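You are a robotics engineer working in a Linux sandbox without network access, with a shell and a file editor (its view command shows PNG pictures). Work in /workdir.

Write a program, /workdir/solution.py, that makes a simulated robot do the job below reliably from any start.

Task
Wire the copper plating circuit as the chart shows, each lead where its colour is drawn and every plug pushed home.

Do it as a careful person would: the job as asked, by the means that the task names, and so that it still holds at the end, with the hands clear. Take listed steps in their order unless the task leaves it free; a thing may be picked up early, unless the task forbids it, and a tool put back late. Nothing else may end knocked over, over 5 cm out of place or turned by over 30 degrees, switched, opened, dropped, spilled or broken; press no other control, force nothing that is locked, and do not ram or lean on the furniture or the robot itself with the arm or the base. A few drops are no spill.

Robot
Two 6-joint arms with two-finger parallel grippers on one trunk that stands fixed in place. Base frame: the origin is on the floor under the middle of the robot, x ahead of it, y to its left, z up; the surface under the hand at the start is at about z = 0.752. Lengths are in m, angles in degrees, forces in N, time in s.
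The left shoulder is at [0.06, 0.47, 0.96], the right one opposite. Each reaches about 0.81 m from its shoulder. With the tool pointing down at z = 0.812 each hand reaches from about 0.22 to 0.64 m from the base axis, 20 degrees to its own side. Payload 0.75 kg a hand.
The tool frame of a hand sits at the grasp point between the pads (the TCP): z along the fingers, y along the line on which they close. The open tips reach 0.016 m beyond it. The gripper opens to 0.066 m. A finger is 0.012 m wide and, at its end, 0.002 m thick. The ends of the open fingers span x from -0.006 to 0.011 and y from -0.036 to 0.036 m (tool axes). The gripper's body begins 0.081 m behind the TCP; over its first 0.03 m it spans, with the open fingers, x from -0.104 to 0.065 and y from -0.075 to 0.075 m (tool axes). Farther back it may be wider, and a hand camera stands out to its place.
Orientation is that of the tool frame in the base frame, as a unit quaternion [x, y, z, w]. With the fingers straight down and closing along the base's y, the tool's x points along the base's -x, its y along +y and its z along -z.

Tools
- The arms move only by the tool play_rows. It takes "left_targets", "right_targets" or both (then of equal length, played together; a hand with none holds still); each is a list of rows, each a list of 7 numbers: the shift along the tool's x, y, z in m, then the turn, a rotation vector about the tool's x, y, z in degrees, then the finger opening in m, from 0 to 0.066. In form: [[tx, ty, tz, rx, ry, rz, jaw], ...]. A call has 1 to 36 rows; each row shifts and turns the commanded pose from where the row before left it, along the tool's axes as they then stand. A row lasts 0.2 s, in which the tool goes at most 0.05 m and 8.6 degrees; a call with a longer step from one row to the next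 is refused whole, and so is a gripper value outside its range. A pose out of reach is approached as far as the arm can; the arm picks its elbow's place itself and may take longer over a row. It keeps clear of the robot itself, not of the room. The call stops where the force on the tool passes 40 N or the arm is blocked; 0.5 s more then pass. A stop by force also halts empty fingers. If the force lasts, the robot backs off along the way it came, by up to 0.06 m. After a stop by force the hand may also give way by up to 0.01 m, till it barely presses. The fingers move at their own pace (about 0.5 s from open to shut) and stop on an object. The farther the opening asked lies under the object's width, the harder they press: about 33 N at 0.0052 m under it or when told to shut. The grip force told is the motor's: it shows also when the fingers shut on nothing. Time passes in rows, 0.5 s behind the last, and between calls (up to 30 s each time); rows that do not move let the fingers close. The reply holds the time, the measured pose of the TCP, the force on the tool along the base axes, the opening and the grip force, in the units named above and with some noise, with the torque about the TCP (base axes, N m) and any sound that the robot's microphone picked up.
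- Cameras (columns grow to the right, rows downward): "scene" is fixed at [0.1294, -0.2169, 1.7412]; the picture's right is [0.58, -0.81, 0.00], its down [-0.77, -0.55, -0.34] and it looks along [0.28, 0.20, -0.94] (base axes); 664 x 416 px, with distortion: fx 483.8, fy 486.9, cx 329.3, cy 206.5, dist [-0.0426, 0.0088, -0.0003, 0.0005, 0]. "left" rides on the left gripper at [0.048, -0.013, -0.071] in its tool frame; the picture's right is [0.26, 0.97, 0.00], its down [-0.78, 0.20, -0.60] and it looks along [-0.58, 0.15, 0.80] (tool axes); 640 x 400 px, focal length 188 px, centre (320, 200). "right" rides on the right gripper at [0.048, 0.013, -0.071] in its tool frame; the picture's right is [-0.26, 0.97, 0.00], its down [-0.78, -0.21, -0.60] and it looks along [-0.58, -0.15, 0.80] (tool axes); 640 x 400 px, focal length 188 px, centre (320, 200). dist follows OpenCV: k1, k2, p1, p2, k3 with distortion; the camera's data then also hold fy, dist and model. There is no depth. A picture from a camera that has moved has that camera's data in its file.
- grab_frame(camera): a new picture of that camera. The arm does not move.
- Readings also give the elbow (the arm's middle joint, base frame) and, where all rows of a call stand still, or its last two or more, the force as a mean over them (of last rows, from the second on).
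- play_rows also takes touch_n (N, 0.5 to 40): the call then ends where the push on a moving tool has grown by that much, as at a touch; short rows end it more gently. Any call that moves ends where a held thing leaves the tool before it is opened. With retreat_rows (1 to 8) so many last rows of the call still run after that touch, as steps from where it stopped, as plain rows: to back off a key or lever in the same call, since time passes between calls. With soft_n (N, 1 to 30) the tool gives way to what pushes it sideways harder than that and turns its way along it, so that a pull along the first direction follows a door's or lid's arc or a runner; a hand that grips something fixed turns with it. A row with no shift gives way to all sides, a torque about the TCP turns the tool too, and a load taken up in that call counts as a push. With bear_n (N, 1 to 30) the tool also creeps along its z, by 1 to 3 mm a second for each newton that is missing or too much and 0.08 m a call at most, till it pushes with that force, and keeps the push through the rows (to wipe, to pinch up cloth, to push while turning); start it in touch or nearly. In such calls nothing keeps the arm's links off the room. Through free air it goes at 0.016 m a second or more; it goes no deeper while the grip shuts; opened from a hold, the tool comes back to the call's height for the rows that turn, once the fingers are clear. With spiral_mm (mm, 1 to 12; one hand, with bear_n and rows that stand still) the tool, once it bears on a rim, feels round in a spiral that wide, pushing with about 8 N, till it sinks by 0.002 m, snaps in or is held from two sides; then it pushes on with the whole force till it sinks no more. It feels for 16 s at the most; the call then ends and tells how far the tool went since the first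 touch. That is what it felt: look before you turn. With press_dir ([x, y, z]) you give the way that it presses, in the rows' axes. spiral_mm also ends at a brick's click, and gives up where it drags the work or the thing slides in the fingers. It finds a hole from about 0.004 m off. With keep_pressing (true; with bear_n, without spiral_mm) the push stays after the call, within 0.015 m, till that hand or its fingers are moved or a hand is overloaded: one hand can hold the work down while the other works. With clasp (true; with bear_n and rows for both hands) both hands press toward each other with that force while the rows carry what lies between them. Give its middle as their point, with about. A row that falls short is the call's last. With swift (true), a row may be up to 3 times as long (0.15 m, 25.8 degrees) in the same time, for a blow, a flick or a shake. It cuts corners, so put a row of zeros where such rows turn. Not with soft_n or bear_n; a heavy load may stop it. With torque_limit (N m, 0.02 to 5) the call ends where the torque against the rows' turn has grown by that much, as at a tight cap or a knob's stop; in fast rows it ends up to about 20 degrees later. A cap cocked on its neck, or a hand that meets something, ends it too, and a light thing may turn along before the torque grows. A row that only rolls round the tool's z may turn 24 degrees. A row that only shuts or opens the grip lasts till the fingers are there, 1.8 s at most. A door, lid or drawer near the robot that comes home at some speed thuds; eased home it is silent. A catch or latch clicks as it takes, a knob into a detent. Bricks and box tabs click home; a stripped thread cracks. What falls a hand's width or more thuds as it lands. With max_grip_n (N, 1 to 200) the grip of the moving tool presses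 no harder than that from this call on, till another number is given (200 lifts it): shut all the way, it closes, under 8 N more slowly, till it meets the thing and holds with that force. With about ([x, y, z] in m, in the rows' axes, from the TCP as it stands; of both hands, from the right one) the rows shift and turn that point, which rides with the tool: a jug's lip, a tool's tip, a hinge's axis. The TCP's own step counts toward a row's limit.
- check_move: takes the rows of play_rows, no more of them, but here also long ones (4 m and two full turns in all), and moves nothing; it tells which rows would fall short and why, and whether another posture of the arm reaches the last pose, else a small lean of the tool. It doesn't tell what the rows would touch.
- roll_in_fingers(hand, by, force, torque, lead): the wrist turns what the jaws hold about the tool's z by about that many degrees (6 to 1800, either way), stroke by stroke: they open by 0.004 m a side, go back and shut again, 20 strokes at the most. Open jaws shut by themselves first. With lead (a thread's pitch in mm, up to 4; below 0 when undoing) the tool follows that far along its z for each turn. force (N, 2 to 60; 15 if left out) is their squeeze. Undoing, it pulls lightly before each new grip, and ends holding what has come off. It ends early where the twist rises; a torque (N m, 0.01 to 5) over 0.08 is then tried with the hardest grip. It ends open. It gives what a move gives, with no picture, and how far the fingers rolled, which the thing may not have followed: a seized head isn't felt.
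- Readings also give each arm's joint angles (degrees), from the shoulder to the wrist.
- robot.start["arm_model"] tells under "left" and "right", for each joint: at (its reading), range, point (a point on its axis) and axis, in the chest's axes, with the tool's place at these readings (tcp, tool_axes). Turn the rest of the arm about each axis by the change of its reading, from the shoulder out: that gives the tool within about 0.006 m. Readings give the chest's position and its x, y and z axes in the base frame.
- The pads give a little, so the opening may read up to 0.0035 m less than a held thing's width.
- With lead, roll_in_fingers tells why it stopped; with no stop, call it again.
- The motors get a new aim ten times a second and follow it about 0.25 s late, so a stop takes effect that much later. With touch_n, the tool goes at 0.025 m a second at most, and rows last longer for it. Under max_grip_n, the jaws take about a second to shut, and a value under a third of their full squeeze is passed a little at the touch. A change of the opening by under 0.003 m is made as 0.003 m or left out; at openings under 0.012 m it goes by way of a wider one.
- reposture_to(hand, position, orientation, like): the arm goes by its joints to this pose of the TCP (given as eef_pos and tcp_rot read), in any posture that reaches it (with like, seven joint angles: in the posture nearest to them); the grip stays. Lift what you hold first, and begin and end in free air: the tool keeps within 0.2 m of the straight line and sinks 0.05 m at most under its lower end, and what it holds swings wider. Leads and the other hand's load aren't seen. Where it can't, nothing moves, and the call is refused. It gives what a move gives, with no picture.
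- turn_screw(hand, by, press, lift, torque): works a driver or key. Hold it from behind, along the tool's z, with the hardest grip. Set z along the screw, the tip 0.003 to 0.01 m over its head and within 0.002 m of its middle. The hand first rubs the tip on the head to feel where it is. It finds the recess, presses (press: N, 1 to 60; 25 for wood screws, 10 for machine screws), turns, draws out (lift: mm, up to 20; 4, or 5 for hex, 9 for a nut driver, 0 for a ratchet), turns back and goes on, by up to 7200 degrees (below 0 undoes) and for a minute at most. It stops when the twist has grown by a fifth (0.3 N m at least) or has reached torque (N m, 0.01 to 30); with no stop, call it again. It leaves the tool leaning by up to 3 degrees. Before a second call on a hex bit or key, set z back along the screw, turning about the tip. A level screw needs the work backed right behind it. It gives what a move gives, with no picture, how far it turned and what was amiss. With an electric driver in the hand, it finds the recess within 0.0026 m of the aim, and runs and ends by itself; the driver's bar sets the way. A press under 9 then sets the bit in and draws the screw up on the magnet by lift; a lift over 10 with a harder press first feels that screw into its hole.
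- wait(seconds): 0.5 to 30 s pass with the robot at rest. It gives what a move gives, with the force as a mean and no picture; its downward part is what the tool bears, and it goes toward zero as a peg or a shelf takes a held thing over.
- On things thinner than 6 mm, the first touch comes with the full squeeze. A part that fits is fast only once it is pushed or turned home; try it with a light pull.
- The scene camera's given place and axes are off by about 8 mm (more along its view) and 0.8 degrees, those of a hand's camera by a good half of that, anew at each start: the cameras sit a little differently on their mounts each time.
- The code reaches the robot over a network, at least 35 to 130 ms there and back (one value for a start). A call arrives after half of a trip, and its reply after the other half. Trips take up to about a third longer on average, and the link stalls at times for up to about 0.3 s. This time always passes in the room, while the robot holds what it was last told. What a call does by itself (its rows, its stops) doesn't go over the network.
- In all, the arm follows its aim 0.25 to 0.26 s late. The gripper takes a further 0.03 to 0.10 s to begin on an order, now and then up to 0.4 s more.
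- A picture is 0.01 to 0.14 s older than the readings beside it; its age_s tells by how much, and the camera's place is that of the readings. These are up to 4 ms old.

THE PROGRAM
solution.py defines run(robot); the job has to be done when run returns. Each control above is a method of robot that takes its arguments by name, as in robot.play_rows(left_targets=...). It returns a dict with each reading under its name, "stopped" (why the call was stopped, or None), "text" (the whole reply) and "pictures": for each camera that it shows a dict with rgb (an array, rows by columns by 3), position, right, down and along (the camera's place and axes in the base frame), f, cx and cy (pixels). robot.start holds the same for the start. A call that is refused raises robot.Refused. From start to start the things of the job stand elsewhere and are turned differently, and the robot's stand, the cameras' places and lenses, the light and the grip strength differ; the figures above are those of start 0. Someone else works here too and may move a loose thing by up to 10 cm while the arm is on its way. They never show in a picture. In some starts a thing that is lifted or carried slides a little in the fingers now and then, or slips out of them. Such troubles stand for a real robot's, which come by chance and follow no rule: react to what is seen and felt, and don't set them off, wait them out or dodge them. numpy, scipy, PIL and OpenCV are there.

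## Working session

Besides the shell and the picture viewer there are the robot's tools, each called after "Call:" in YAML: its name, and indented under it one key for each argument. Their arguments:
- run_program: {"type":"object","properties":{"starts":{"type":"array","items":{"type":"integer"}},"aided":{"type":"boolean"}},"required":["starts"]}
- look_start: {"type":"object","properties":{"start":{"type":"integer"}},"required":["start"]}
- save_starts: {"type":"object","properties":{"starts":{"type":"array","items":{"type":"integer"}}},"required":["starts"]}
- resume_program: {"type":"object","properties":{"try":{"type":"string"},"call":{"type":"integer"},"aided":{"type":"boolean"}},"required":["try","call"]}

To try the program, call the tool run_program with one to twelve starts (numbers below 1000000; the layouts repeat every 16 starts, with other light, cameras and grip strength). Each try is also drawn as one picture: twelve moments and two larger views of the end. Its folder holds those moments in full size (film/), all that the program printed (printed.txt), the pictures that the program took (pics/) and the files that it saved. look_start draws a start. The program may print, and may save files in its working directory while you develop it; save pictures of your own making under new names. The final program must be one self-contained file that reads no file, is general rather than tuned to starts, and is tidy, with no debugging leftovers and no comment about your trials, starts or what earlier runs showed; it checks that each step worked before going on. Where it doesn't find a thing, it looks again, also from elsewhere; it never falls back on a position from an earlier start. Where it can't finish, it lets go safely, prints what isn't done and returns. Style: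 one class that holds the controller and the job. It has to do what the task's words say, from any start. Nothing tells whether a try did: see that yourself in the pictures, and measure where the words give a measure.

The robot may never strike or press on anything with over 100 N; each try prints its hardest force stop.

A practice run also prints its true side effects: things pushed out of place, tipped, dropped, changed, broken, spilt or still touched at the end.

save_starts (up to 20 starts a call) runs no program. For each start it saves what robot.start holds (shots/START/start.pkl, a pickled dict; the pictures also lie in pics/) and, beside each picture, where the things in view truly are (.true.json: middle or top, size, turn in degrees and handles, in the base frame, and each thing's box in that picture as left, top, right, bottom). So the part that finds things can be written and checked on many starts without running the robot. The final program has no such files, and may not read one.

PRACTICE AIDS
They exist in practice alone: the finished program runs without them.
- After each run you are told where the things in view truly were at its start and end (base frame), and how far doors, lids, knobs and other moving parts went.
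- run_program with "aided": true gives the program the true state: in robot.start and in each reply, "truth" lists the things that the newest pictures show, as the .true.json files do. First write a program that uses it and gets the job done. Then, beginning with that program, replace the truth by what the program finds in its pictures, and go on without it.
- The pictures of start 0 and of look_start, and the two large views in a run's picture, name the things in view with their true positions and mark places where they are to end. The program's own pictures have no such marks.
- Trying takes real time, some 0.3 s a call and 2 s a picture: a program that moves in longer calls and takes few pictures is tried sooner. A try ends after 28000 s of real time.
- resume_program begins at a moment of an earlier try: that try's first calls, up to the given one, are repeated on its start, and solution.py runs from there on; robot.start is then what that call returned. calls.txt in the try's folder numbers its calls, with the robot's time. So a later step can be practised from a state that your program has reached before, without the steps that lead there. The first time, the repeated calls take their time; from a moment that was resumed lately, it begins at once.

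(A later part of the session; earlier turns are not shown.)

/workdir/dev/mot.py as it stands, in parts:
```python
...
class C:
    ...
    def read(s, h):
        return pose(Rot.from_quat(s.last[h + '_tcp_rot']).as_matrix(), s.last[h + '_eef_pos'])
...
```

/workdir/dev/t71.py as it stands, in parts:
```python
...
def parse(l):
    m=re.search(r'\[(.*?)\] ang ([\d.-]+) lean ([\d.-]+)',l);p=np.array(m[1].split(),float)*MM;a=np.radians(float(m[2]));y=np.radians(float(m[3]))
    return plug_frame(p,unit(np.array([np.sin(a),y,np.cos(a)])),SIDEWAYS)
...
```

```bash
cd /workdir; ls; cmp solution.py dev/final_065.py && echo same; wc solution.py; python3 -c "import ast;ast.parse(open('solution.py').read())"
```

```text
dev
pics
runs
shots
solution.py
start0
view
same
 1491 10084 78849 solution.py
```

Call:
run_program:
  starts: [224,225,226,227,228,229,230,231,232,233,234,235]
  aided: false

```text
start 224: the program ran to its end; ended at 470 s after 352 calls; force stops 0; side effects: none; picture: runs/065_start224/film.png
truly, at the start (base frame, m): red test lead middle [0.518, 0.172, 0.742]; red banana plug middle [0.385, 0.221, 0.747], turned -108.0 degrees; red banana plug middle [0.371, 0.179, 0.747], turned -108.0 degrees; yellow test lead middle [0.406, -0.293, 0.743]; yellow banana plug middle [0.265, -0.257, 0.747], turned -96.0 degrees; yellow banana plug middle [0.261, -0.3, 0.747], turned -96.0 degrees; blue test lead middle [0.387, 0.249, 0.742]; blue banana plug middle [0.298, 0.222, 0.747], turned -126.0 degrees; blue banana plug middle [0.272, 0.187, 0.747], turned -126.0 degrees; black test lead middle [0.563, -0.408, 0.742]; black banana plug middle [0.427, -0.37, 0.747], turned -106.0 degrees; black banana plug middle [0.415, -0.412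, 0.747], turned -106.0 degrees; wiring chart middle [0.696, -0.11, 0.873], turned -90.0 degrees
truly, at the end (base frame, m): red test lead middle [0.542, -0.04, 0.82]; red banana plug middle [0.465, 0.002, 0.836], turned -91.0 degrees; red banana plug middle [0.465, -0.102, 0.81], turned -125.0 degrees; yellow test lead middle [0.441, -0.219, 0.81]; yellow banana plug middle [0.465, -0.16, 0.81], turned -90.0 degrees; yellow banana plug middle [0.326, -0.16, 0.8], turned -16.0 degrees; blue test lead middle [0.381, -0.005, 0.851]; blue banana plug middle [0.326, -0.102, 0.8], turned -121.0 degrees; blue banana plug middle [0.326, 0.002, 0.828], turned -30.0 degrees; black test lead middle [0.463, 0.016, 0.846]; black banana plug middle [0.465, 0.06, 0.836], turned -64.0 degrees; black banana plug middle [0.326, 0.06, 0.828], turned -39.0 degrees; centrifuge rotor middle [0.335, -0.525, 0.761], turned -90.0 degrees; centrifuge lid middle [0.555, -0.525, 0.777], turned -90.0 degrees; red bottle cap middle [0.515, 0.538, 0.76], turned -90.0 degrees; bench centrifuge middle [0.445, -0.725, 0.796], turned -90.0 degrees
All eight plugs are home.

start 225: the program ran to its end; ended at 542 s after 396 calls; force stops 0; side effects: none; picture: runs/065_start225/film.png
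truly, at the start (base frame, m): red test lead middle [0.535, 0.163, 0.743]; red banana plug middle [0.388, 0.147, 0.747], turned -83.0 degrees; red banana plug middle [0.407, 0.105, 0.747], turned -80.0 degrees; yellow test lead middle [0.487, -0.371, 0.743]; yellow banana plug middle [0.36, -0.3, 0.747], turned -111.0 degrees; yellow banana plug middle [0.345, -0.341, 0.747], turned -111.0 degrees; blue test lead middle [0.531, 0.173, 0.744]; blue banana plug middle [0.415, 0.241, 0.747], turned -102.0 degrees; blue banana plug middle [0.375, 0.193, 0.747], turned -103.0 degrees; black test lead middle [0.454, -0.437, 0.743]; black banana plug middle [0.316, -0.392, 0.747], turned -99.0 degrees; black banana plug middle [0.309, -0.436, 0.747], turned -99.0 degrees
truly, at the end (base frame, m): red test lead middle [0.596, -0.096, 0.821]; red banana plug middle [0.515, -0.152, 0.81], turned -108.0 degrees; red banana plug middle [0.515, -0.048, 0.836], turned 65.0 degrees; yellow test lead middle [0.493, -0.263, 0.801]; yellow banana plug middle [0.515, -0.21, 0.81], turned -89.0 degrees; yellow banana plug middle [0.376, -0.21, 0.8], turned -54.0 degrees; blue test lead middle [0.441, -0.087, 0.826]; blue banana plug middle [0.376, -0.048, 0.828], turned -163.0 degrees; blue banana plug middle [0.376, -0.152, 0.8], turned -131.0 degrees; black test lead middle [0.495, -0.057, 0.847]; black banana plug middle [0.515, 0.01, 0.836], turned -76.0 degrees; black banana plug middle [0.376, 0.01, 0.828], turned -137.0 degrees; centrifuge rotor middle [0.385, -0.575, 0.761], turned -90.0 degrees; centrifuge lid middle [0.605, -0.575, 0.777], turned -90.0 degrees; red bottle cap middle [0.565, 0.488, 0.76], turned -90.0 degrees; bench centrifuge middle [0.495, -0.775,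 0.796], turned -90.0 degrees
All eight plugs are home.

start 226: the program ran to its end; ended at 793 s after 617 calls; force stops 0; side effects: none; picture: runs/065_start226/film.png
truly, at the start (base frame, m): red test lead middle [0.591, 0.305, 0.743]; red banana plug middle [0.452, 0.263, 0.747], turned -64.0 degrees; red banana plug middle [0.471, 0.223, 0.747], turned -65.0 degrees; yellow test lead middle [0.613, -0.201, 0.742]; yellow banana plug middle [0.466, -0.211, 0.747], turned -68.0 degrees; yellow banana plug middle [0.482, -0.252, 0.747], turned -68.0 degrees; blue test lead middle [0.495, 0.3, 0.743]; blue banana plug middle [0.365, 0.33, 0.747], turned -115.0 degrees; blue banana plug middle [0.346, 0.29, 0.747], turned -115.0 degrees; black test lead middle [0.541, -0.289, 0.743]; black banana plug middle [0.397, -0.274, 0.747], turned -87.0 degrees; black banana plug middle [0.399, -0.318, 0.747], turned -87.0 degrees; centrifuge rotor middle [0.385, -0.475, 0.761], turned -90.0 degrees
truly, at the end (base frame, m): red test lead middle [0.594, 0.003, 0.814]; red banana plug middle [0.515, 0.052, 0.836], turned -154.0 degrees; red banana plug middle [0.515, -0.052, 0.81], turned -114.0 degrees; yellow test lead middle [0.49, -0.167, 0.802]; yellow banana plug middle [0.515, -0.11, 0.81], turned -89.0 degrees; yellow banana plug middle [0.376, -0.11, 0.8], turned -43.0 degrees; blue test lead middle [0.469, 0.022, 0.859]; blue banana plug middle [0.376, 0.052, 0.828], turned -92.0 degrees; blue banana plug middle [0.376, -0.052, 0.8], turned -120.0 degrees; black test lead middle [0.409, 0.101, 0.835]; black banana plug middle [0.515, 0.11, 0.836], turned 133.0 degrees; black banana plug middle [0.376, 0.11, 0.828], turned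 125.0 degrees; centrifuge rotor middle [0.385, -0.475, 0.761], turned -90.0 degrees; centrifuge lid middle [0.605, -0.475, 0.777], turned -90.0 degrees; red bottle cap middle [0.565, 0.588, 0.76], turned -90.0 degrees; bench centrifuge middle [0.495, -0.675, 0.796], turned -90.0 degrees
black lead: the plug is no longer in cathode
black lead: the plug is no longer in cathode
All eight plugs are home.

start 227: the program ran to its end; ended at 511 s after 374 calls; force stops 0; side effects: none; picture: runs/065_start227/film.png
truly, at the start (base frame, m): red test lead middle [0.481, 0.182, 0.743]; red banana plug middle [0.335, 0.19, 0.747], turned -86.0 degrees; red banana plug middle [0.34, 0.146, 0.747], turned -85.0 degrees; yellow test lead middle [0.42, -0.262, 0.742]; yellow banana plug middle [0.273, -0.245, 0.747], turned -80.0 degrees; yellow banana plug middle [0.281, -0.288, 0.747], turned -80.0 degrees; blue test lead middle [0.476, 0.229, 0.743]; blue banana plug middle [0.336, 0.273, 0.747], turned -101.0 degrees; blue banana plug middle [0.333, 0.228, 0.747], turned -95.0 degrees; black test lead middle [0.578, -0.331, 0.743]; black banana plug middle [0.433, -0.335, 0.747], turned -80.0 degrees; black banana plug middle [0.441, -0.378, 0.747], turned -80.0 degrees
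truly, at the end (base frame, m): red test lead middle [0.546, -0.05, 0.813]; red banana plug middle [0.465, 0.002, 0.836], turned -95.0 degrees; red banana plug middle [0.465, -0.102, 0.81], turned -125.0 degrees; yellow test lead middle [0.434, -0.217, 0.802]; yellow banana plug middle [0.465, -0.16, 0.81], turned -28.0 degrees; yellow banana plug middle [0.326, -0.16, 0.8], turned -15.0 degrees; blue test lead middle [0.389, -0.021, 0.825]; blue banana plug middle [0.326, 0.002, 0.828], turned -89.0 degrees; blue banana plug middle [0.326, -0.102, 0.8], turned 70.0 degrees; black test lead middle [0.449, 0.006, 0.839]; black banana plug middle [0.465, 0.06, 0.836], turned -65.0 degrees; black banana plug middle [0.326, 0.06, 0.828], turned -35.0 degrees; centrifuge rotor middle [0.335, -0.525, 0.761], turned -90.0 degrees; centrifuge lid middle [0.555, -0.525, 0.777], turned -90.0 degrees; red bottle cap middle [0.515, 0.538, 0.76], turned -90.0 degrees; bench centrifuge middle [0.445, -0.725, 0.796], turned -90.0 degrees
All eight plugs are home.

start 228: the program ran to its end; ended at 459 s after 342 calls; force stops 0; side effects: none; picture: runs/065_start228/film.png
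truly, at the start (base frame, m): red test lead middle [0.405, 0.16, 0.743]; red banana plug middle [0.262, 0.186, 0.747], turned -92.0 degrees; red banana plug middle [0.26, 0.143, 0.747], turned -92.0 degrees; yellow test lead middle [0.517, -0.26, 0.743]; yellow banana plug middle [0.372, -0.273, 0.747], turned -76.0 degrees; yellow banana plug middle [0.382, -0.316, 0.747], turned -76.0 degrees; blue test lead middle [0.479, 0.286, 0.743]; blue banana plug middle [0.334, 0.279, 0.747], turned -79.0 degrees; blue banana plug middle [0.342, 0.235, 0.747], turned -79.0 degrees; black test lead middle [0.523, -0.413, 0.742]; black banana plug middle [0.39, -0.375, 0.747], turned -110.0 degrees; black banana plug middle [0.375, -0.417, 0.747], turned -110.0 degrees
truly, at the end (base frame, m): red test lead middle [0.541, -0.06, 0.819]; red banana plug middle [0.465, -0.102, 0.81], turned -124.0 degrees; red banana plug middle [0.465, 0.002, 0.836], turned 42.0 degrees; yellow test lead middle [0.448, -0.201, 0.803]; yellow banana plug middle [0.465, -0.16, 0.81], turned -90.0 degrees; yellow banana plug middle [0.326, -0.16, 0.8], turned 0.0 degrees; blue test lead middle [0.388, -0.014, 0.856]; blue banana plug middle [0.326, 0.002, 0.828], turned -136.0 degrees; blue banana plug middle [0.326, -0.102, 0.8], turned -105.0 degrees; black test lead middle [0.462, 0.011, 0.85]; black banana plug middle [0.465, 0.06, 0.836], turned -65.0 degrees; black banana plug middle [0.326, 0.06, 0.828], turned -30.0 degrees; centrifuge rotor middle [0.335, -0.525, 0.761], turned -90.0 degrees; centrifuge lid middle [0.555, -0.525, 0.777], turned -90.0 degrees; red bottle cap middle [0.515, 0.538, 0.76], turned -90.0 degrees; bench centrifuge middle [0.445, -0.725, 0.796], turned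 -90.0 degrees
All eight plugs are home.

start 229: the program ran to its end; ended at 405 s after 314 calls; force stops 0; side effects: none; picture: runs/065_start229/film.png
truly, at the start (base frame, m): red test lead middle [0.48, 0.239, 0.743]; red banana plug middle [0.335, 0.243, 0.747], turned -83.0 degrees; red banana plug middle [0.341, 0.2, 0.747], turned -78.0 degrees; yellow test lead middle [0.427, -0.249, 0.743]; yellow banana plug middle [0.292, -0.195, 0.747], turned -103.0 degrees; yellow banana plug middle [0.282, -0.237, 0.747], turned -103.0 degrees; blue test lead middle [0.46, 0.329, 0.743]; blue banana plug middle [0.309, 0.347, 0.747], turned -97.0 degrees; blue banana plug middle [0.326, 0.3, 0.747], turned -80.0 degrees; black test lead middle [0.485, -0.354, 0.742]; black banana plug middle [0.359, -0.302, 0.747], turned -118.0 degrees; black banana plug middle [0.338, -0.341, 0.747], turned -118.0 degrees; centrifuge rotor middle [0.335, -0.475, 0.761], turned -90.0 degrees
truly, at the end (base frame, m): red test lead middle [0.546, 0.005, 0.819]; red banana plug middle [0.465, 0.052, 0.836], turned -94.0 degrees; red banana plug middle [0.465, -0.052, 0.81], turned -115.0 degrees; yellow test lead middle [0.443, -0.167, 0.802]; yellow banana plug middle [0.465, -0.11, 0.81], turned -89.0 degrees; yellow banana plug middle [0.326, -0.11, 0.8], turned -100.0 degrees; blue test lead middle [0.389, 0.036, 0.852]; blue banana plug middle [0.326, 0.052, 0.828], turned -141.0 degrees; blue banana plug middle [0.326, -0.052, 0.8], turned -107.0 degrees; black test lead middle [0.455, 0.061, 0.85]; black banana plug middle [0.465, 0.11, 0.836], turned -61.0 degrees; black banana plug middle [0.326, 0.11, 0.828], turned -5.0 degrees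; centrifuge rotor middle [0.335, -0.475, 0.761], turned -90.0 degrees; centrifuge lid middle [0.555, -0.475, 0.777], turned -90.0 degrees; red bottle cap middle [0.515, 0.588, 0.76], turned -90.0 degrees; bench centrifuge middle [0.445, -0.675, 0.796], turned -90.0 degrees
All eight plugs are home.

start 230: the program ran to its end; ended at 528 s after 370 calls; force stops 0; side effects: none; picture: runs/065_start230/film.png
truly, at the start (base frame, m): red test lead middle [0.539, 0.125, 0.742]; red banana plug middle [0.399, 0.15, 0.747], turned -95.0 degrees; red banana plug middle [0.395, 0.107, 0.747], turned -95.0 degrees; yellow test lead middle [0.488, -0.326, 0.743]; yellow banana plug middle [0.343, -0.309, 0.747], turned -88.0 degrees; yellow banana plug middle [0.345, -0.352, 0.747], turned -88.0 degrees; blue test lead middle [0.474, 0.188, 0.742]; blue banana plug middle [0.344, 0.222, 0.747], turned -114.0 degrees; blue banana plug middle [0.327, 0.181, 0.747], turned -114.0 degrees; black test lead middle [0.618, -0.45, 0.743]; black banana plug middle [0.491, -0.38, 0.747], turned -110.0 degrees; black banana plug middle [0.476, -0.421, 0.747], turned -110.0 degrees; centrifuge rotor middle [0.385, -0.575, 0.761], turned -90.0 degrees
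truly, at the end (base frame, m): red test lead middle [0.592, -0.112, 0.817]; red banana plug middle [0.515, -0.048, 0.836], turned 155.0 degrees; red banana plug middle [0.515, -0.152, 0.81], turned -112.0 degrees; yellow test lead middle [0.495, -0.231, 0.815]; yellow banana plug middle [0.515, -0.21, 0.81], turned -90.0 degrees; yellow banana plug middle [0.376, -0.21, 0.8], turned 26.0 degrees; blue test lead middle [0.463, -0.11, 0.844]; blue banana plug middle [0.376, -0.152, 0.8], turned -130.0 degrees; blue banana plug middle [0.376, -0.048, 0.828], turned 80.0 degrees; black test lead middle [0.501, -0.047, 0.845]; black banana plug middle [0.515, 0.01, 0.836], turned -77.0 degrees; black banana plug middle [0.376, 0.01, 0.828], turned -90.0 degrees; centrifuge rotor middle [0.385, -0.575, 0.761], turned -90.0 degrees; centrifuge lid middle [0.605, -0.575, 0.777], turned -90.0 degrees; red bottle cap middle [0.565, 0.488, 0.76], turned -90.0 degrees; bench centrifuge middle [0.495, -0.775, 0.796], turned -90.0 degrees
All eight plugs are home.

start 231: the program ran to its end; ended at 544 s after 416 calls; force stops 0; side effects: none; picture: runs/065_start231/film.png
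truly, at the start (base frame, m): red test lead middle [0.526, 0.115, 0.743]; red banana plug middle [0.386, 0.155, 0.747], turned -97.0 degrees; red banana plug middle [0.381, 0.111, 0.747], turned -97.0 degrees; yellow test lead middle [0.465, -0.329, 0.743]; yellow banana plug middle [0.325, -0.309, 0.747], turned -88.0 degrees; yellow banana plug middle [0.317, -0.354, 0.747], turned -86.0 degrees; blue test lead middle [0.381, 0.175, 0.742]; blue banana plug middle [0.288, 0.145, 0.747], turned -120.0 degrees; blue banana plug middle [0.267, 0.107, 0.747], turned -120.0 degrees; black test lead middle [0.494, -0.375, 0.743]; black banana plug middle [0.357, -0.423, 0.747], turned -62.0 degrees; black banana plug middle [0.377, -0.462, 0.747], turned -62.0 degrees; centrifuge rotor middle [0.335, -0.575, 0.761], turned -90.0 degrees; centrifuge lid middle [0.555, -0.575, 0.777], turned -90.0 degrees; wiring chart middle [0.714, -0.166, 0.873], turned -92.0 degrees
truly, at the end (base frame, m): red test lead middle [0.548, -0.098, 0.825]; red banana plug middle [0.465, -0.048, 0.836], turned -155.0 degrees; red banana plug middle [0.465, -0.152, 0.81], turned -160.0 degrees; yellow test lead middle [0.443, -0.269, 0.803]; yellow banana plug middle [0.465, -0.21, 0.81], turned -89.0 degrees; yellow banana plug middle [0.326, -0.21, 0.8], turned -95.0 degrees; blue test lead middle [0.342, -0.051, 0.84]; blue banana plug middle [0.326, -0.152, 0.8], turned -93.0 degrees; blue banana plug middle [0.326, -0.048, 0.828], turned 96.0 degrees; black test lead middle [0.455, -0.044, 0.843]; black banana plug middle [0.465, 0.01, 0.836], turned -80.0 degrees; black banana plug middle [0.326, 0.01, 0.828], turned -51.0 degrees; centrifuge rotor middle [0.335, -0.575, 0.761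], turned -90.0 degrees; centrifuge lid middle [0.555, -0.575, 0.777], turned -90.0 degrees; red bottle cap middle [0.515, 0.488, 0.76], turned -90.0 degrees; bench centrifuge middle [0.445, -0.775, 0.796], turned -90.0 degrees
All eight plugs are home.

start 232: the program ran to its end; ended at 488 s after 360 calls; force stops 0; side effects: none; picture: runs/065_start232/film.png
truly, at the start (base frame, m): red test lead middle [0.474, 0.199, 0.742]; red banana plug middle [0.341, 0.243, 0.747], turned -110.0 degrees; red banana plug middle [0.326, 0.202, 0.747], turned -110.0 degrees; yellow test lead middle [0.456, -0.26, 0.743]; yellow banana plug middle [0.326, -0.195, 0.747], turned -108.0 degrees; yellow banana plug middle [0.312, -0.237, 0.747], turned -108.0 degrees; blue test lead middle [0.583, 0.28, 0.743]; blue banana plug middle [0.447, 0.331, 0.747], turned -102.0 degrees; blue banana plug middle [0.438, 0.288, 0.747], turned -102.0 degrees; black test lead middle [0.585, -0.339, 0.742]; black banana plug middle [0.445, -0.329, 0.747], turned -96.0 degrees; black banana plug middle [0.44, -0.372, 0.747], turned -96.0 degrees; centrifuge rotor middle [0.385, -0.475, 0.761], turned -90.0 degrees
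truly, at the end (base frame, m): red test lead middle [0.593, -0.005, 0.818]; red banana plug middle [0.515, -0.052, 0.81], turned -114.0 degrees; red banana plug middle [0.515, 0.052, 0.836], turned 89.0 degrees; yellow test lead middle [0.496, -0.164, 0.801]; yellow banana plug middle [0.515, -0.11, 0.81], turned -89.0 degrees; yellow banana plug middle [0.376, -0.11, 0.8], turned -89.0 degrees; blue test lead middle [0.454, 0.026, 0.861]; blue banana plug middle [0.376, 0.052, 0.828], turned -43.0 degrees; blue banana plug middle [0.376, -0.052, 0.8], turned -114.0 degrees; black test lead middle [0.446, 0.077, 0.828]; black banana plug middle [0.515, 0.11, 0.836], turned -49.0 degrees; black banana plug middle [0.376, 0.11, 0.828], turned 81.0 degrees; centrifuge rotor middle [0.385, -0.475, 0.761], turned -90.0 degrees; centrifuge lid middle [0.605, -0.475, 0.777], turned -90.0 degrees; red bottle cap middle [0.565, 0.588, 0.76], turned -90.0 degrees; bench centrifuge middle [0.495, -0.675, 0.796], turned -90.0 degrees
All eight plugs are home.

start 233: the program ran to its end; ended at 516 s after 392 calls; force stops 0; side effects: none; picture: runs/065_start233/film.png
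truly, at the start (base frame, m): red test lead middle [0.536, 0.27, 0.743]; red banana plug middle [0.392, 0.294, 0.747], turned -91.0 degrees; red banana plug middle [0.392, 0.25, 0.747], turned -91.0 degrees; yellow test lead middle [0.566, -0.149, 0.748]; yellow banana plug middle [0.427, -0.156, 0.747], turned -75.0 degrees; yellow banana plug middle [0.438, -0.199, 0.747], turned -75.0 degrees; blue test lead middle [0.559, 0.355, 0.743]; blue banana plug middle [0.422, 0.402, 0.747], turned -100.0 degrees; blue banana plug middle [0.414, 0.359, 0.747], turned -100.0 degrees; black test lead middle [0.503, -0.182, 0.743]; black banana plug middle [0.363, -0.221, 0.747], turned -66.0 degrees; black banana plug middle [0.381, -0.261, 0.747], turned -66.0 degrees; centrifuge rotor middle [0.385, -0.425, 0.761], turned -90.0 degrees
truly, at the end (base frame, m): red test lead middle [0.596, 0.056, 0.819]; red banana plug middle [0.515, 0.102, 0.836], turned -88.0 degrees; red banana plug middle [0.515, -0.002, 0.81], turned -110.0 degrees; yellow test lead middle [0.521, -0.073, 0.813]; yellow banana plug middle [0.515, -0.06, 0.81], turned -27.0 degrees; yellow banana plug middle [0.376, -0.06, 0.8], turned -83.0 degrees; blue test lead middle [0.439, 0.085, 0.85]; blue banana plug middle [0.376, 0.102, 0.828], turned -136.0 degrees; blue banana plug middle [0.376, -0.002, 0.8], turned -95.0 degrees; black test lead middle [0.511, 0.124, 0.847]; black banana plug middle [0.376, 0.16, 0.828], turned 92.0 degrees; black banana plug middle [0.515, 0.16, 0.836], turned -2.0 degrees; centrifuge rotor middle [0.385, -0.425, 0.761], turned -90.0 degrees; centrifuge lid middle [0.605, -0.425, 0.777], turned -90.0 degrees; red bottle cap middle [0.565, 0.638, 0.76], turned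 -90.0 degrees; bench centrifuge middle [0.495, -0.625, 0.796], turned -90.0 degrees
All eight plugs are home.

start 234: the program ran to its end; ended at 552 s after 380 calls; force stops 0; side effects: none; picture: runs/065_start234/film.png
truly, at the start (base frame, m): red test lead middle [0.552, 0.134, 0.742]; red banana plug middle [0.412, 0.154, 0.747], turned -80.0 degrees; red banana plug middle [0.42, 0.111, 0.747], turned -80.0 degrees; yellow test lead middle [0.54, -0.414, 0.742]; yellow banana plug middle [0.428, -0.321, 0.747], turned -121.0 degrees; yellow banana plug middle [0.405, -0.359, 0.747], turned -121.0 degrees; blue test lead middle [0.456, 0.215, 0.743]; blue banana plug middle [0.31, 0.211, 0.747], turned -80.0 degrees; blue banana plug middle [0.318, 0.168, 0.747], turned -80.0 degrees; black test lead middle [0.419, -0.365, 0.747]; black banana plug middle [0.276, -0.384, 0.747], turned -73.0 degrees; black banana plug middle [0.289, -0.426, 0.747], turned -73.0 degrees; wiring chart middle [0.726, 0.007, 0.873], turned -97.0 degrees
truly, at the end (base frame, m): red test lead middle [0.46, -0.089, 0.815]; red banana plug middle [0.465, -0.048, 0.836], turned 109.0 degrees; red banana plug middle [0.465, -0.152, 0.81], turned -99.0 degrees; yellow test lead middle [0.438, -0.218, 0.812]; yellow banana plug middle [0.326, -0.21, 0.8], turned 164.0 degrees; yellow banana plug middle [0.465, -0.21, 0.81], turned -89.0 degrees; blue test lead middle [0.386, -0.062, 0.836]; blue banana plug middle [0.326, -0.048, 0.828], turned -151.0 degrees; blue banana plug middle [0.326, -0.152, 0.8], turned -129.0 degrees; black test lead middle [0.448, -0.049, 0.841]; black banana plug middle [0.465, 0.01, 0.836], turned 99.0 degrees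; black banana plug middle [0.326, 0.01, 0.828], turned -134.0 degrees; centrifuge rotor middle [0.335, -0.575, 0.761], turned -90.0 degrees; centrifuge lid middle [0.555, -0.575, 0.777], turned -90.0 degrees; red bottle cap middle [0.515, 0.488, 0.76], turned -90.0 degrees; bench centrifuge middle [0.445, -0.775, 0.796], turned -90.0 degrees
red lead: the grip on the plug does not suit supply +
All eight plugs are home.

start 235: the program ran to its end; ended at 520 s after 402 calls; force stops 0; side effects: none; picture: runs/065_start235/film.png
truly, at the start (base frame, m): red test lead middle [0.446, 0.203, 0.744]; red banana plug middle [0.301, 0.195, 0.747], turned -78.0 degrees; red banana plug middle [0.309, 0.152, 0.747], turned -75.0 degrees; yellow test lead middle [0.562, -0.263, 0.743]; yellow banana plug middle [0.416, -0.259, 0.747], turned -83.0 degrees; yellow banana plug middle [0.423, -0.303, 0.747], turned -84.0 degrees; blue test lead middle [0.544, 0.276, 0.743]; blue banana plug middle [0.38, 0.295, 0.747], turned -90.0 degrees; blue banana plug middle [0.431, 0.25, 0.747], turned -108.0 degrees; black test lead middle [0.413, -0.296, 0.743]; black banana plug middle [0.269, -0.272, 0.747], turned -91.0 degrees; black banana plug middle [0.269, -0.316, 0.747], turned -91.0 degrees; centrifuge rotor middle [0.335, -0.525, 0.761], turned -90.0 degrees; centrifuge lid middle [0.555, -0.525, 0.777], turned -90.0 degrees
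truly, at the end (base frame, m): red test lead middle [0.543, -0.05, 0.816]; red banana plug middle [0.465, -0.102, 0.81], turned -121.0 degrees; red banana plug middle [0.465, 0.002, 0.836], turned 84.0 degrees; yellow test lead middle [0.45, -0.202, 0.801]; yellow banana plug middle [0.326, -0.16, 0.8], turned 118.0 degrees; yellow banana plug middle [0.465, -0.16, 0.81], turned -90.0 degrees; blue test lead middle [0.392, -0.023, 0.824]; blue banana plug middle [0.326, 0.002, 0.827], turned -160.0 degrees; blue banana plug middle [0.326, -0.102, 0.8], turned -89.0 degrees; black test lead middle [0.446, -0.001, 0.841]; black banana plug middle [0.465, 0.06, 0.836], turned -65.0 degrees; black banana plug middle [0.326, 0.06, 0.828], turned -105.0 degrees; centrifuge rotor middle [0.335, -0.525, 0.761], turned -90.0 degrees; centrifuge lid middle [0.555, -0.525, 0.777], turned -90.0 degrees; red bottle cap middle [0.515, 0.538, 0.76], turned -90.0 degrees; bench centrifuge middle [0.445, -0.725, 0.796], turned -90.0 degrees
All eight plugs are home.
```

View /workdir/runs/065_start226/film.png

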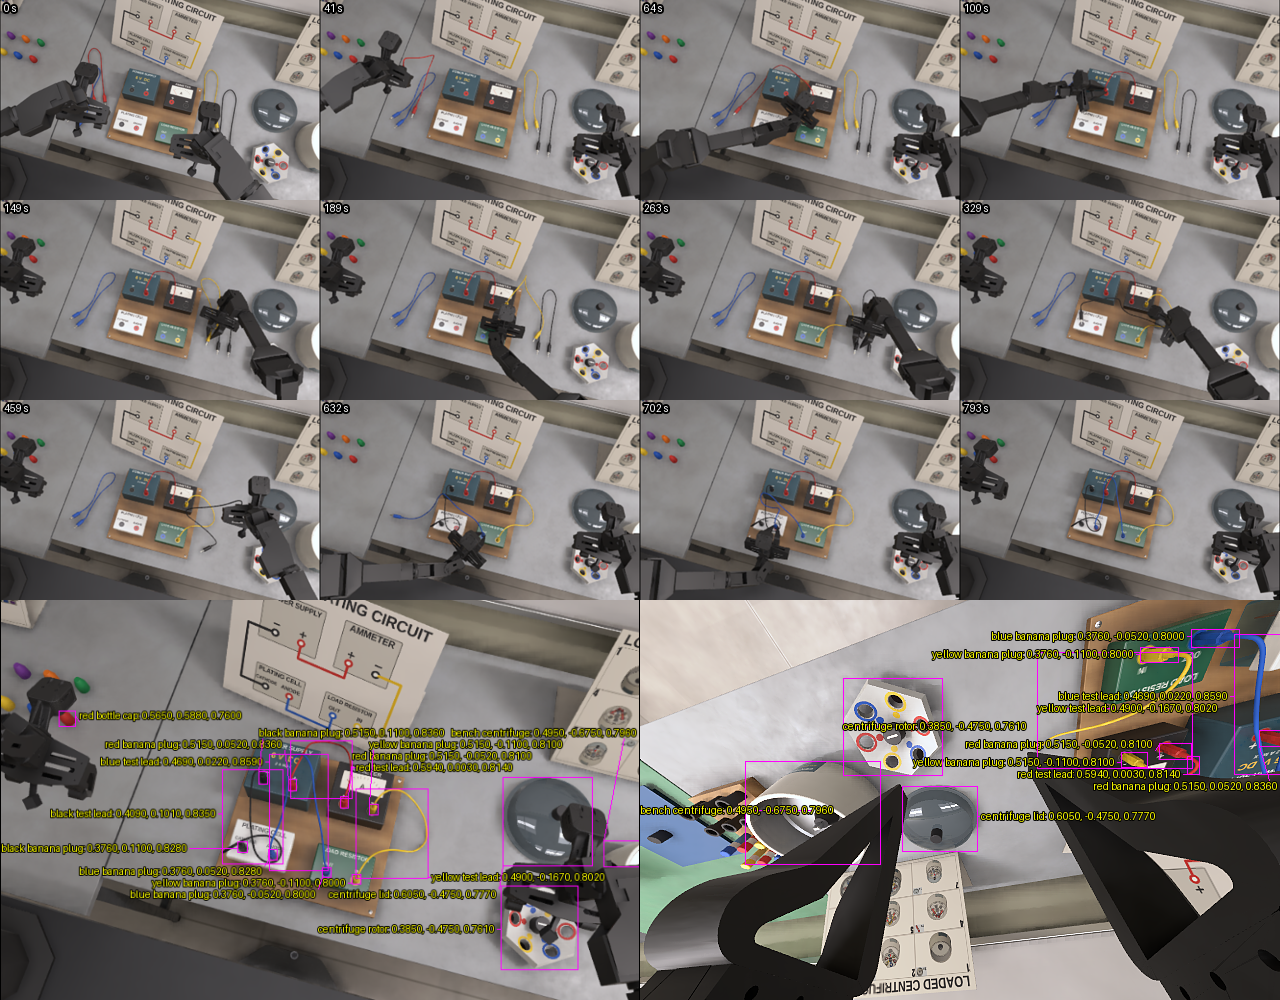

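```bash
cd /workdir; for d in runs/065_start*; do echo == $d; cat $d/printed.txt; done; ls runs/065_start226 runs/065_start226/film; ls runs/065_start226/pics | wc -l; grep -n "no longer in" -B40 -A25 solution.py
```

```text
== runs/065_start224
All eight plugs are home.
== runs/065_start225
All eight plugs are home.
== runs/065_start226
black lead: the plug is no longer in cathode
black lead: the plug is no longer in cathode
All eight plugs are home.
== runs/065_start227
All eight plugs are home.
== runs/065_start228
All eight plugs are home.
== runs/065_start229
All eight plugs are home.
== runs/065_start230
All eight plugs are home.
== runs/065_start231
All eight plugs are home.
== runs/065_start232
All eight plugs are home.
== runs/065_start233
All eight plugs are home.
== runs/065_start234
red lead: the grip on the plug does not suit supply +
All eight plugs are home.
== runs/065_start235
All eight plugs are home.
runs/065_start226:
calls.txt
film
film.png
pics
printed.txt
solution.py

runs/065_start226/film:
00_0s.png
01_41s.png
02_64s.png
03_100s.png
04_149s.png
05_189s.png
06_263s.png
07_329s.png
08_459s.png
09_632s.png
10_702s.png
11_793s.png
282
1128-                near = self.mend_grip(arm, near)
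1129-            frame = arm.held.frame
1130-            grips = [frame] if mends else [frame, pivoted(frame, 3)]
1131-            for name in names if mends else names[:1]:
1132-                if (grip_angle(frame) < MOST_ANGLE + 2 * mends and is_firm(frame, min(1 + mends, 2) * MM)
1133-                        and all(self.plan_socket(arm, grip, name) is not None for grip in grips)):
1134-                    return name
1135-        raise RuntimeError('no grip on the plug suits its socket')
1136-
1137-    def hang_out(self, arm):
1138-        """Lifts the held plug till its lead hangs clear of all else, and lays the other plug beside the board."""
1139-        side, lead = SIDE[arm.hand], arm.held.lead
1140-        lead.landing = spot = self.plan_landing(arm)
1141-        x, y, _ = self.tool(arm)[:3, 3]
1142-        way_up = [x / 2, (y + 0.26 * side) / 2, 0.27], [0.03, 0.26 * side, 0.4], [0.01, 0.26 * side, HANGING_HEIGHT]
1143-        self.move(arm, *(self.easy_pose(arm, place) for place in way_up), rest=2)
1144-        spot = spot - 0.05 * unit(self.easy_pose(arm, spot + HANGING_HEIGHT * UP)[:3, 2] * [1, 1, 0])
1145-        self.move(arm, self.easy_pose(arm, spot + HANGING_HEIGHT * UP), speed=0.08, rest=8)
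1146-        self.move(arm, *(self.easy_pose(arm, spot + [ahead, 0, z])
1147-                         for ahead, z in ((0, 0.45), (0.02, 0.4), (0.08, 0.34), (0.13, 0.27))), speed=0.08)
1148-        lead.astray, lead.misses = False, []
1149-
1150-    def regrip(self, lead, names, angles):
1151-        """Takes hold of the plug that stands in the first of these sockets, with an arm that reaches them all."""
1152-        arms = sorted(self.arms, key=lambda arm: sum(self.distance(arm, name) for name in names))
1153-        for arm, angle in [(arm, angle) for angle in angles for arm in arms]:
1154-            if all(self.reaches(arm, name, angle) for name in names):
1155-                break
1156-        else:
1157-            raise RuntimeError('no arm reaches ' + ' and '.join(names))
1158-        self.take_turn(arm)
1159-        name, grip = names[0], grip_frame(angle)
1160-        arm.jaw, yaw = PICK_JAW, self.plan_socket(arm, grip, name)
1161-        tool = upright_frame(SOCKETS[name] + 8 * MM * UP, yaw) @ inv(grip)
1162-        for back, up in ((0.04, 0.04), (0.03, 0.005)):
1163-            self.travel(arm, shifted(tool, up * UP - back * tool[:3, 2]))
1164-            plug = fit_standing(self.look(arm), lead.colour, SOCKETS[name])
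1165-        if not plug.sure:
1166-            self.vacate(name)
1167-            lead.astray = True
1168:            raise RuntimeError(f'the plug is no longer in {name}')
1169-        tool = upright_frame(plug.place, yaw) @ inv(grip)
1170-        self.move(arm, tool, speed=0.05, rest=1)
1171-        self.settle(arm, tool, 1.5 * MM)
1172-        self.grip(arm, lead, plug.frame)
1173-        arm.held.socket = name
1174-        return arm
1175-
1176-    def vacate(self, name):
1177-        self.standing.discard(name)
1178-        self.home.discard(name)
1179-
1180-    def unplug(self, lead, names):
1181-        """Draws the plug out of the first of these sockets, with an arm that reaches them all."""
1182-        arm = self.regrip(lead, names, (52, 45))
1183-        name, top = names[0], SOCKETS[names[0]][2]
1184-        self.home.discard(name)
1185-        if self.tip(arm)[2] < top - 11 * MM:
1186-            self.rock(arm, name, -1, top - 8 * MM)
1187-        self.move(arm, shifted(self.tool(arm), (top + 0.035 - self.tip(arm)[2]) * UP), speed=0.04, rest=1)
1188-        if self.tip(arm)[2] < top:
1189-            raise RuntimeError(f'the plug did not come out of {name}')
1190-        self.measure_grip(arm)
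1191-        self.vacate(name)
1192-        arm.held.socket = None
1193-        return arm
```

```bash
cd /workdir; cat dev/pm.py; ls runs/065_start226/pics | grep png | tr '\n' ' '; echo; awk 'NR>=225 && NR<=500' runs/065_start226/calls.txt | cut -c1-110 | grep -n -v play_rows | head -120
```

```text
# montage of a run's own pictures: RUN "[numbers]" "(x0,y0,x1,y1,scale,cols)"
import sys,glob,cv2,numpy as np
x0,y0,x1,y1,k,n=eval(sys.argv[3]) if len(sys.argv)>3 else (0,0,640,400,.66,3)
ims=[]
for i in eval(sys.argv[2]):
    f=glob.glob('/workdir/runs/%s/pics/%03d_*.png'%(sys.argv[1],i))[0]
    im=cv2.resize(cv2.imread(f)[y0:y1,x0:x1],None,fx=k,fy=k,interpolation=cv2.INTER_CUBIC if k>1 else cv2.INTER_AREA);cv2.putText(im,str(i),(5,22),0,.7,(255,0,255),2);ims.append(im)
while len(ims)%n: ims.append(ims[0]*0)
cv2.imwrite('/workdir/view/a.png',np.vstack([np.hstack(ims[i:i+n]) for i in range(0,len(ims),n)]))
000_left.png 000_right.png 000_scene.png 004_right.png 008_left.png 010_left.png 013_left.png 015_left.png 019_left.png 023_left.png 030_left.png 033_left.png 035_left.png 055_left.png 058_left.png 060_left.png 062_left.png 067_left.png 071_left.png 074_left.png 076_left.png 078_left.png 109_left.png 113_right.png 115_right.png 118_right.png 122_right.png 125_right.png 132_right.png 136_right.png 143_right.png 145_right.png 147_right.png 166_right.png 168_right.png 170_right.png 172_right.png 177_right.png 180_right.png 187_right.png 190_right.png 192_right.png 195_right.png 197_right.png 207_right.png 226_right.png 228_right.png 230_right.png 232_right.png 237_right.png 240_right.png 242_right.png 245_right.png 247_right.png 272_right.png 276_left.png 278_left.png 281_right.png 283_right.png 285_right.png 290_right.png 293_right.png 299_right.png 303_right.png 309_right.png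 311_right.png 313_right.png 332_right.png 343_right.png 357_right.png 360_left.png 362_left.png 366_right.png 368_right.png 370_right.png 374_right.png 377_right.png 383_right.png 385_right.png 387_right.png 390_right.png 392_right.png 394_right.png 411_right.png 414_left.png 416_left.png 421_left.png 423_left.png 425_left.png 427_left.png 444_left.png 448_right.png 450_right.png 452_right.png 456_right.png 459_right.png 461_right.png 463_right.png 465_right.png 468_right.png 471_right.png 473_right.png 476_right.png 478_right.png 480_right.png 483_right.png 485_right.png 487_right.png 504_right.png 507_left.png 509_left.png 511_left.png 515_left.png 518_left.png 520_left.png 523_left.png 525_left.png 536_left.png 554_left.png 557_left.png 559_left.png 561_left.png 565_left.png 568_left.png 570_left.png 572_left.png 574_left.png 584_left.png 597_left.png 608_left.png 620_left.png 633_left.png 636_left.png 638_left.png 640_left.png 643_left.png 645_left.png 647_left.png 661_left.png 665_right.png 668_left.png 
14:238 300.4 s grab_frame
17:241 311.6 s grab_frame
19:243 313.3 s grab_frame
22:246 321.9 s grab_frame
24:248 325.8 s grab_frame
26:250 327.8 s grab_frame
30:254 331.3 s grab_frame
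33:257 334.6 s grab_frame
39:263 344.8 s grab_frame
42:266 348.0 s grab_frame
47:271 367.9 s grab_frame
49:273 370.3 s grab_frame
51:275 372.5 s grab_frame
69:293 388.0 s grab_frame
80:304 397.8 s grab_frame
93:317 410.5 s grab_frame
96:320 422.2 s grab_frame
98:322 424.0 s grab_frame
101:325 432.5 s grab_frame
103:327 434.8 s grab_frame
105:329 436.8 s grab_frame
109:333 440.6 s grab_frame
112:336 444.1 s grab_frame
117:341 464.0 s grab_frame
119:343 466.2 s grab_frame
121:345 468.2 s grab_frame
124:348 472.3 s grab_frame
126:350 474.5 s grab_frame
128:352 477.1 s grab_frame
144:368 492.0 s grab_frame
147:371 503.5 s grab_frame
149:373 505.3 s grab_frame
153:377 510.8 s grab_frame
155:379 513.8 s grab_frame
157:381 515.7 s grab_frame
159:383 517.7 s grab_frame
176:400 533.5 s grab_frame
179:403 541.7 s grab_frame
181:405 544.0 s grab_frame
183:407 545.9 s grab_frame
187:411 549.6 s grab_frame
190:414 552.9 s grab_frame
192:416 558.3 s grab_frame
194:418 560.2 s grab_frame
196:420 562.2 s grab_frame
199:423 566.4 s grab_frame
201:425 568.5 s grab_frame
203:427 570.8 s grab_frame
206:430 575.1 s grab_frame
208:432 577.3 s grab_frame
210:434 579.6 s grab_frame
213:437 584.1 s grab_frame
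215:439 586.1 s grab_frame
217:441 588.2 s grab_frame
233:457 602.8 s grab_frame
236:460 612.2 s grab_frame
238:462 614.7 s grab_frame
240:464 616.3 s grab_frame
244:468 619.6 s grab_frame
247:471 622.5 s grab_frame
249:473 629.0 s grab_frame
251:475 631.6 s grab_frame
253:477 633.8 s grab_frame
264:488 642.8 s grab_frame
```

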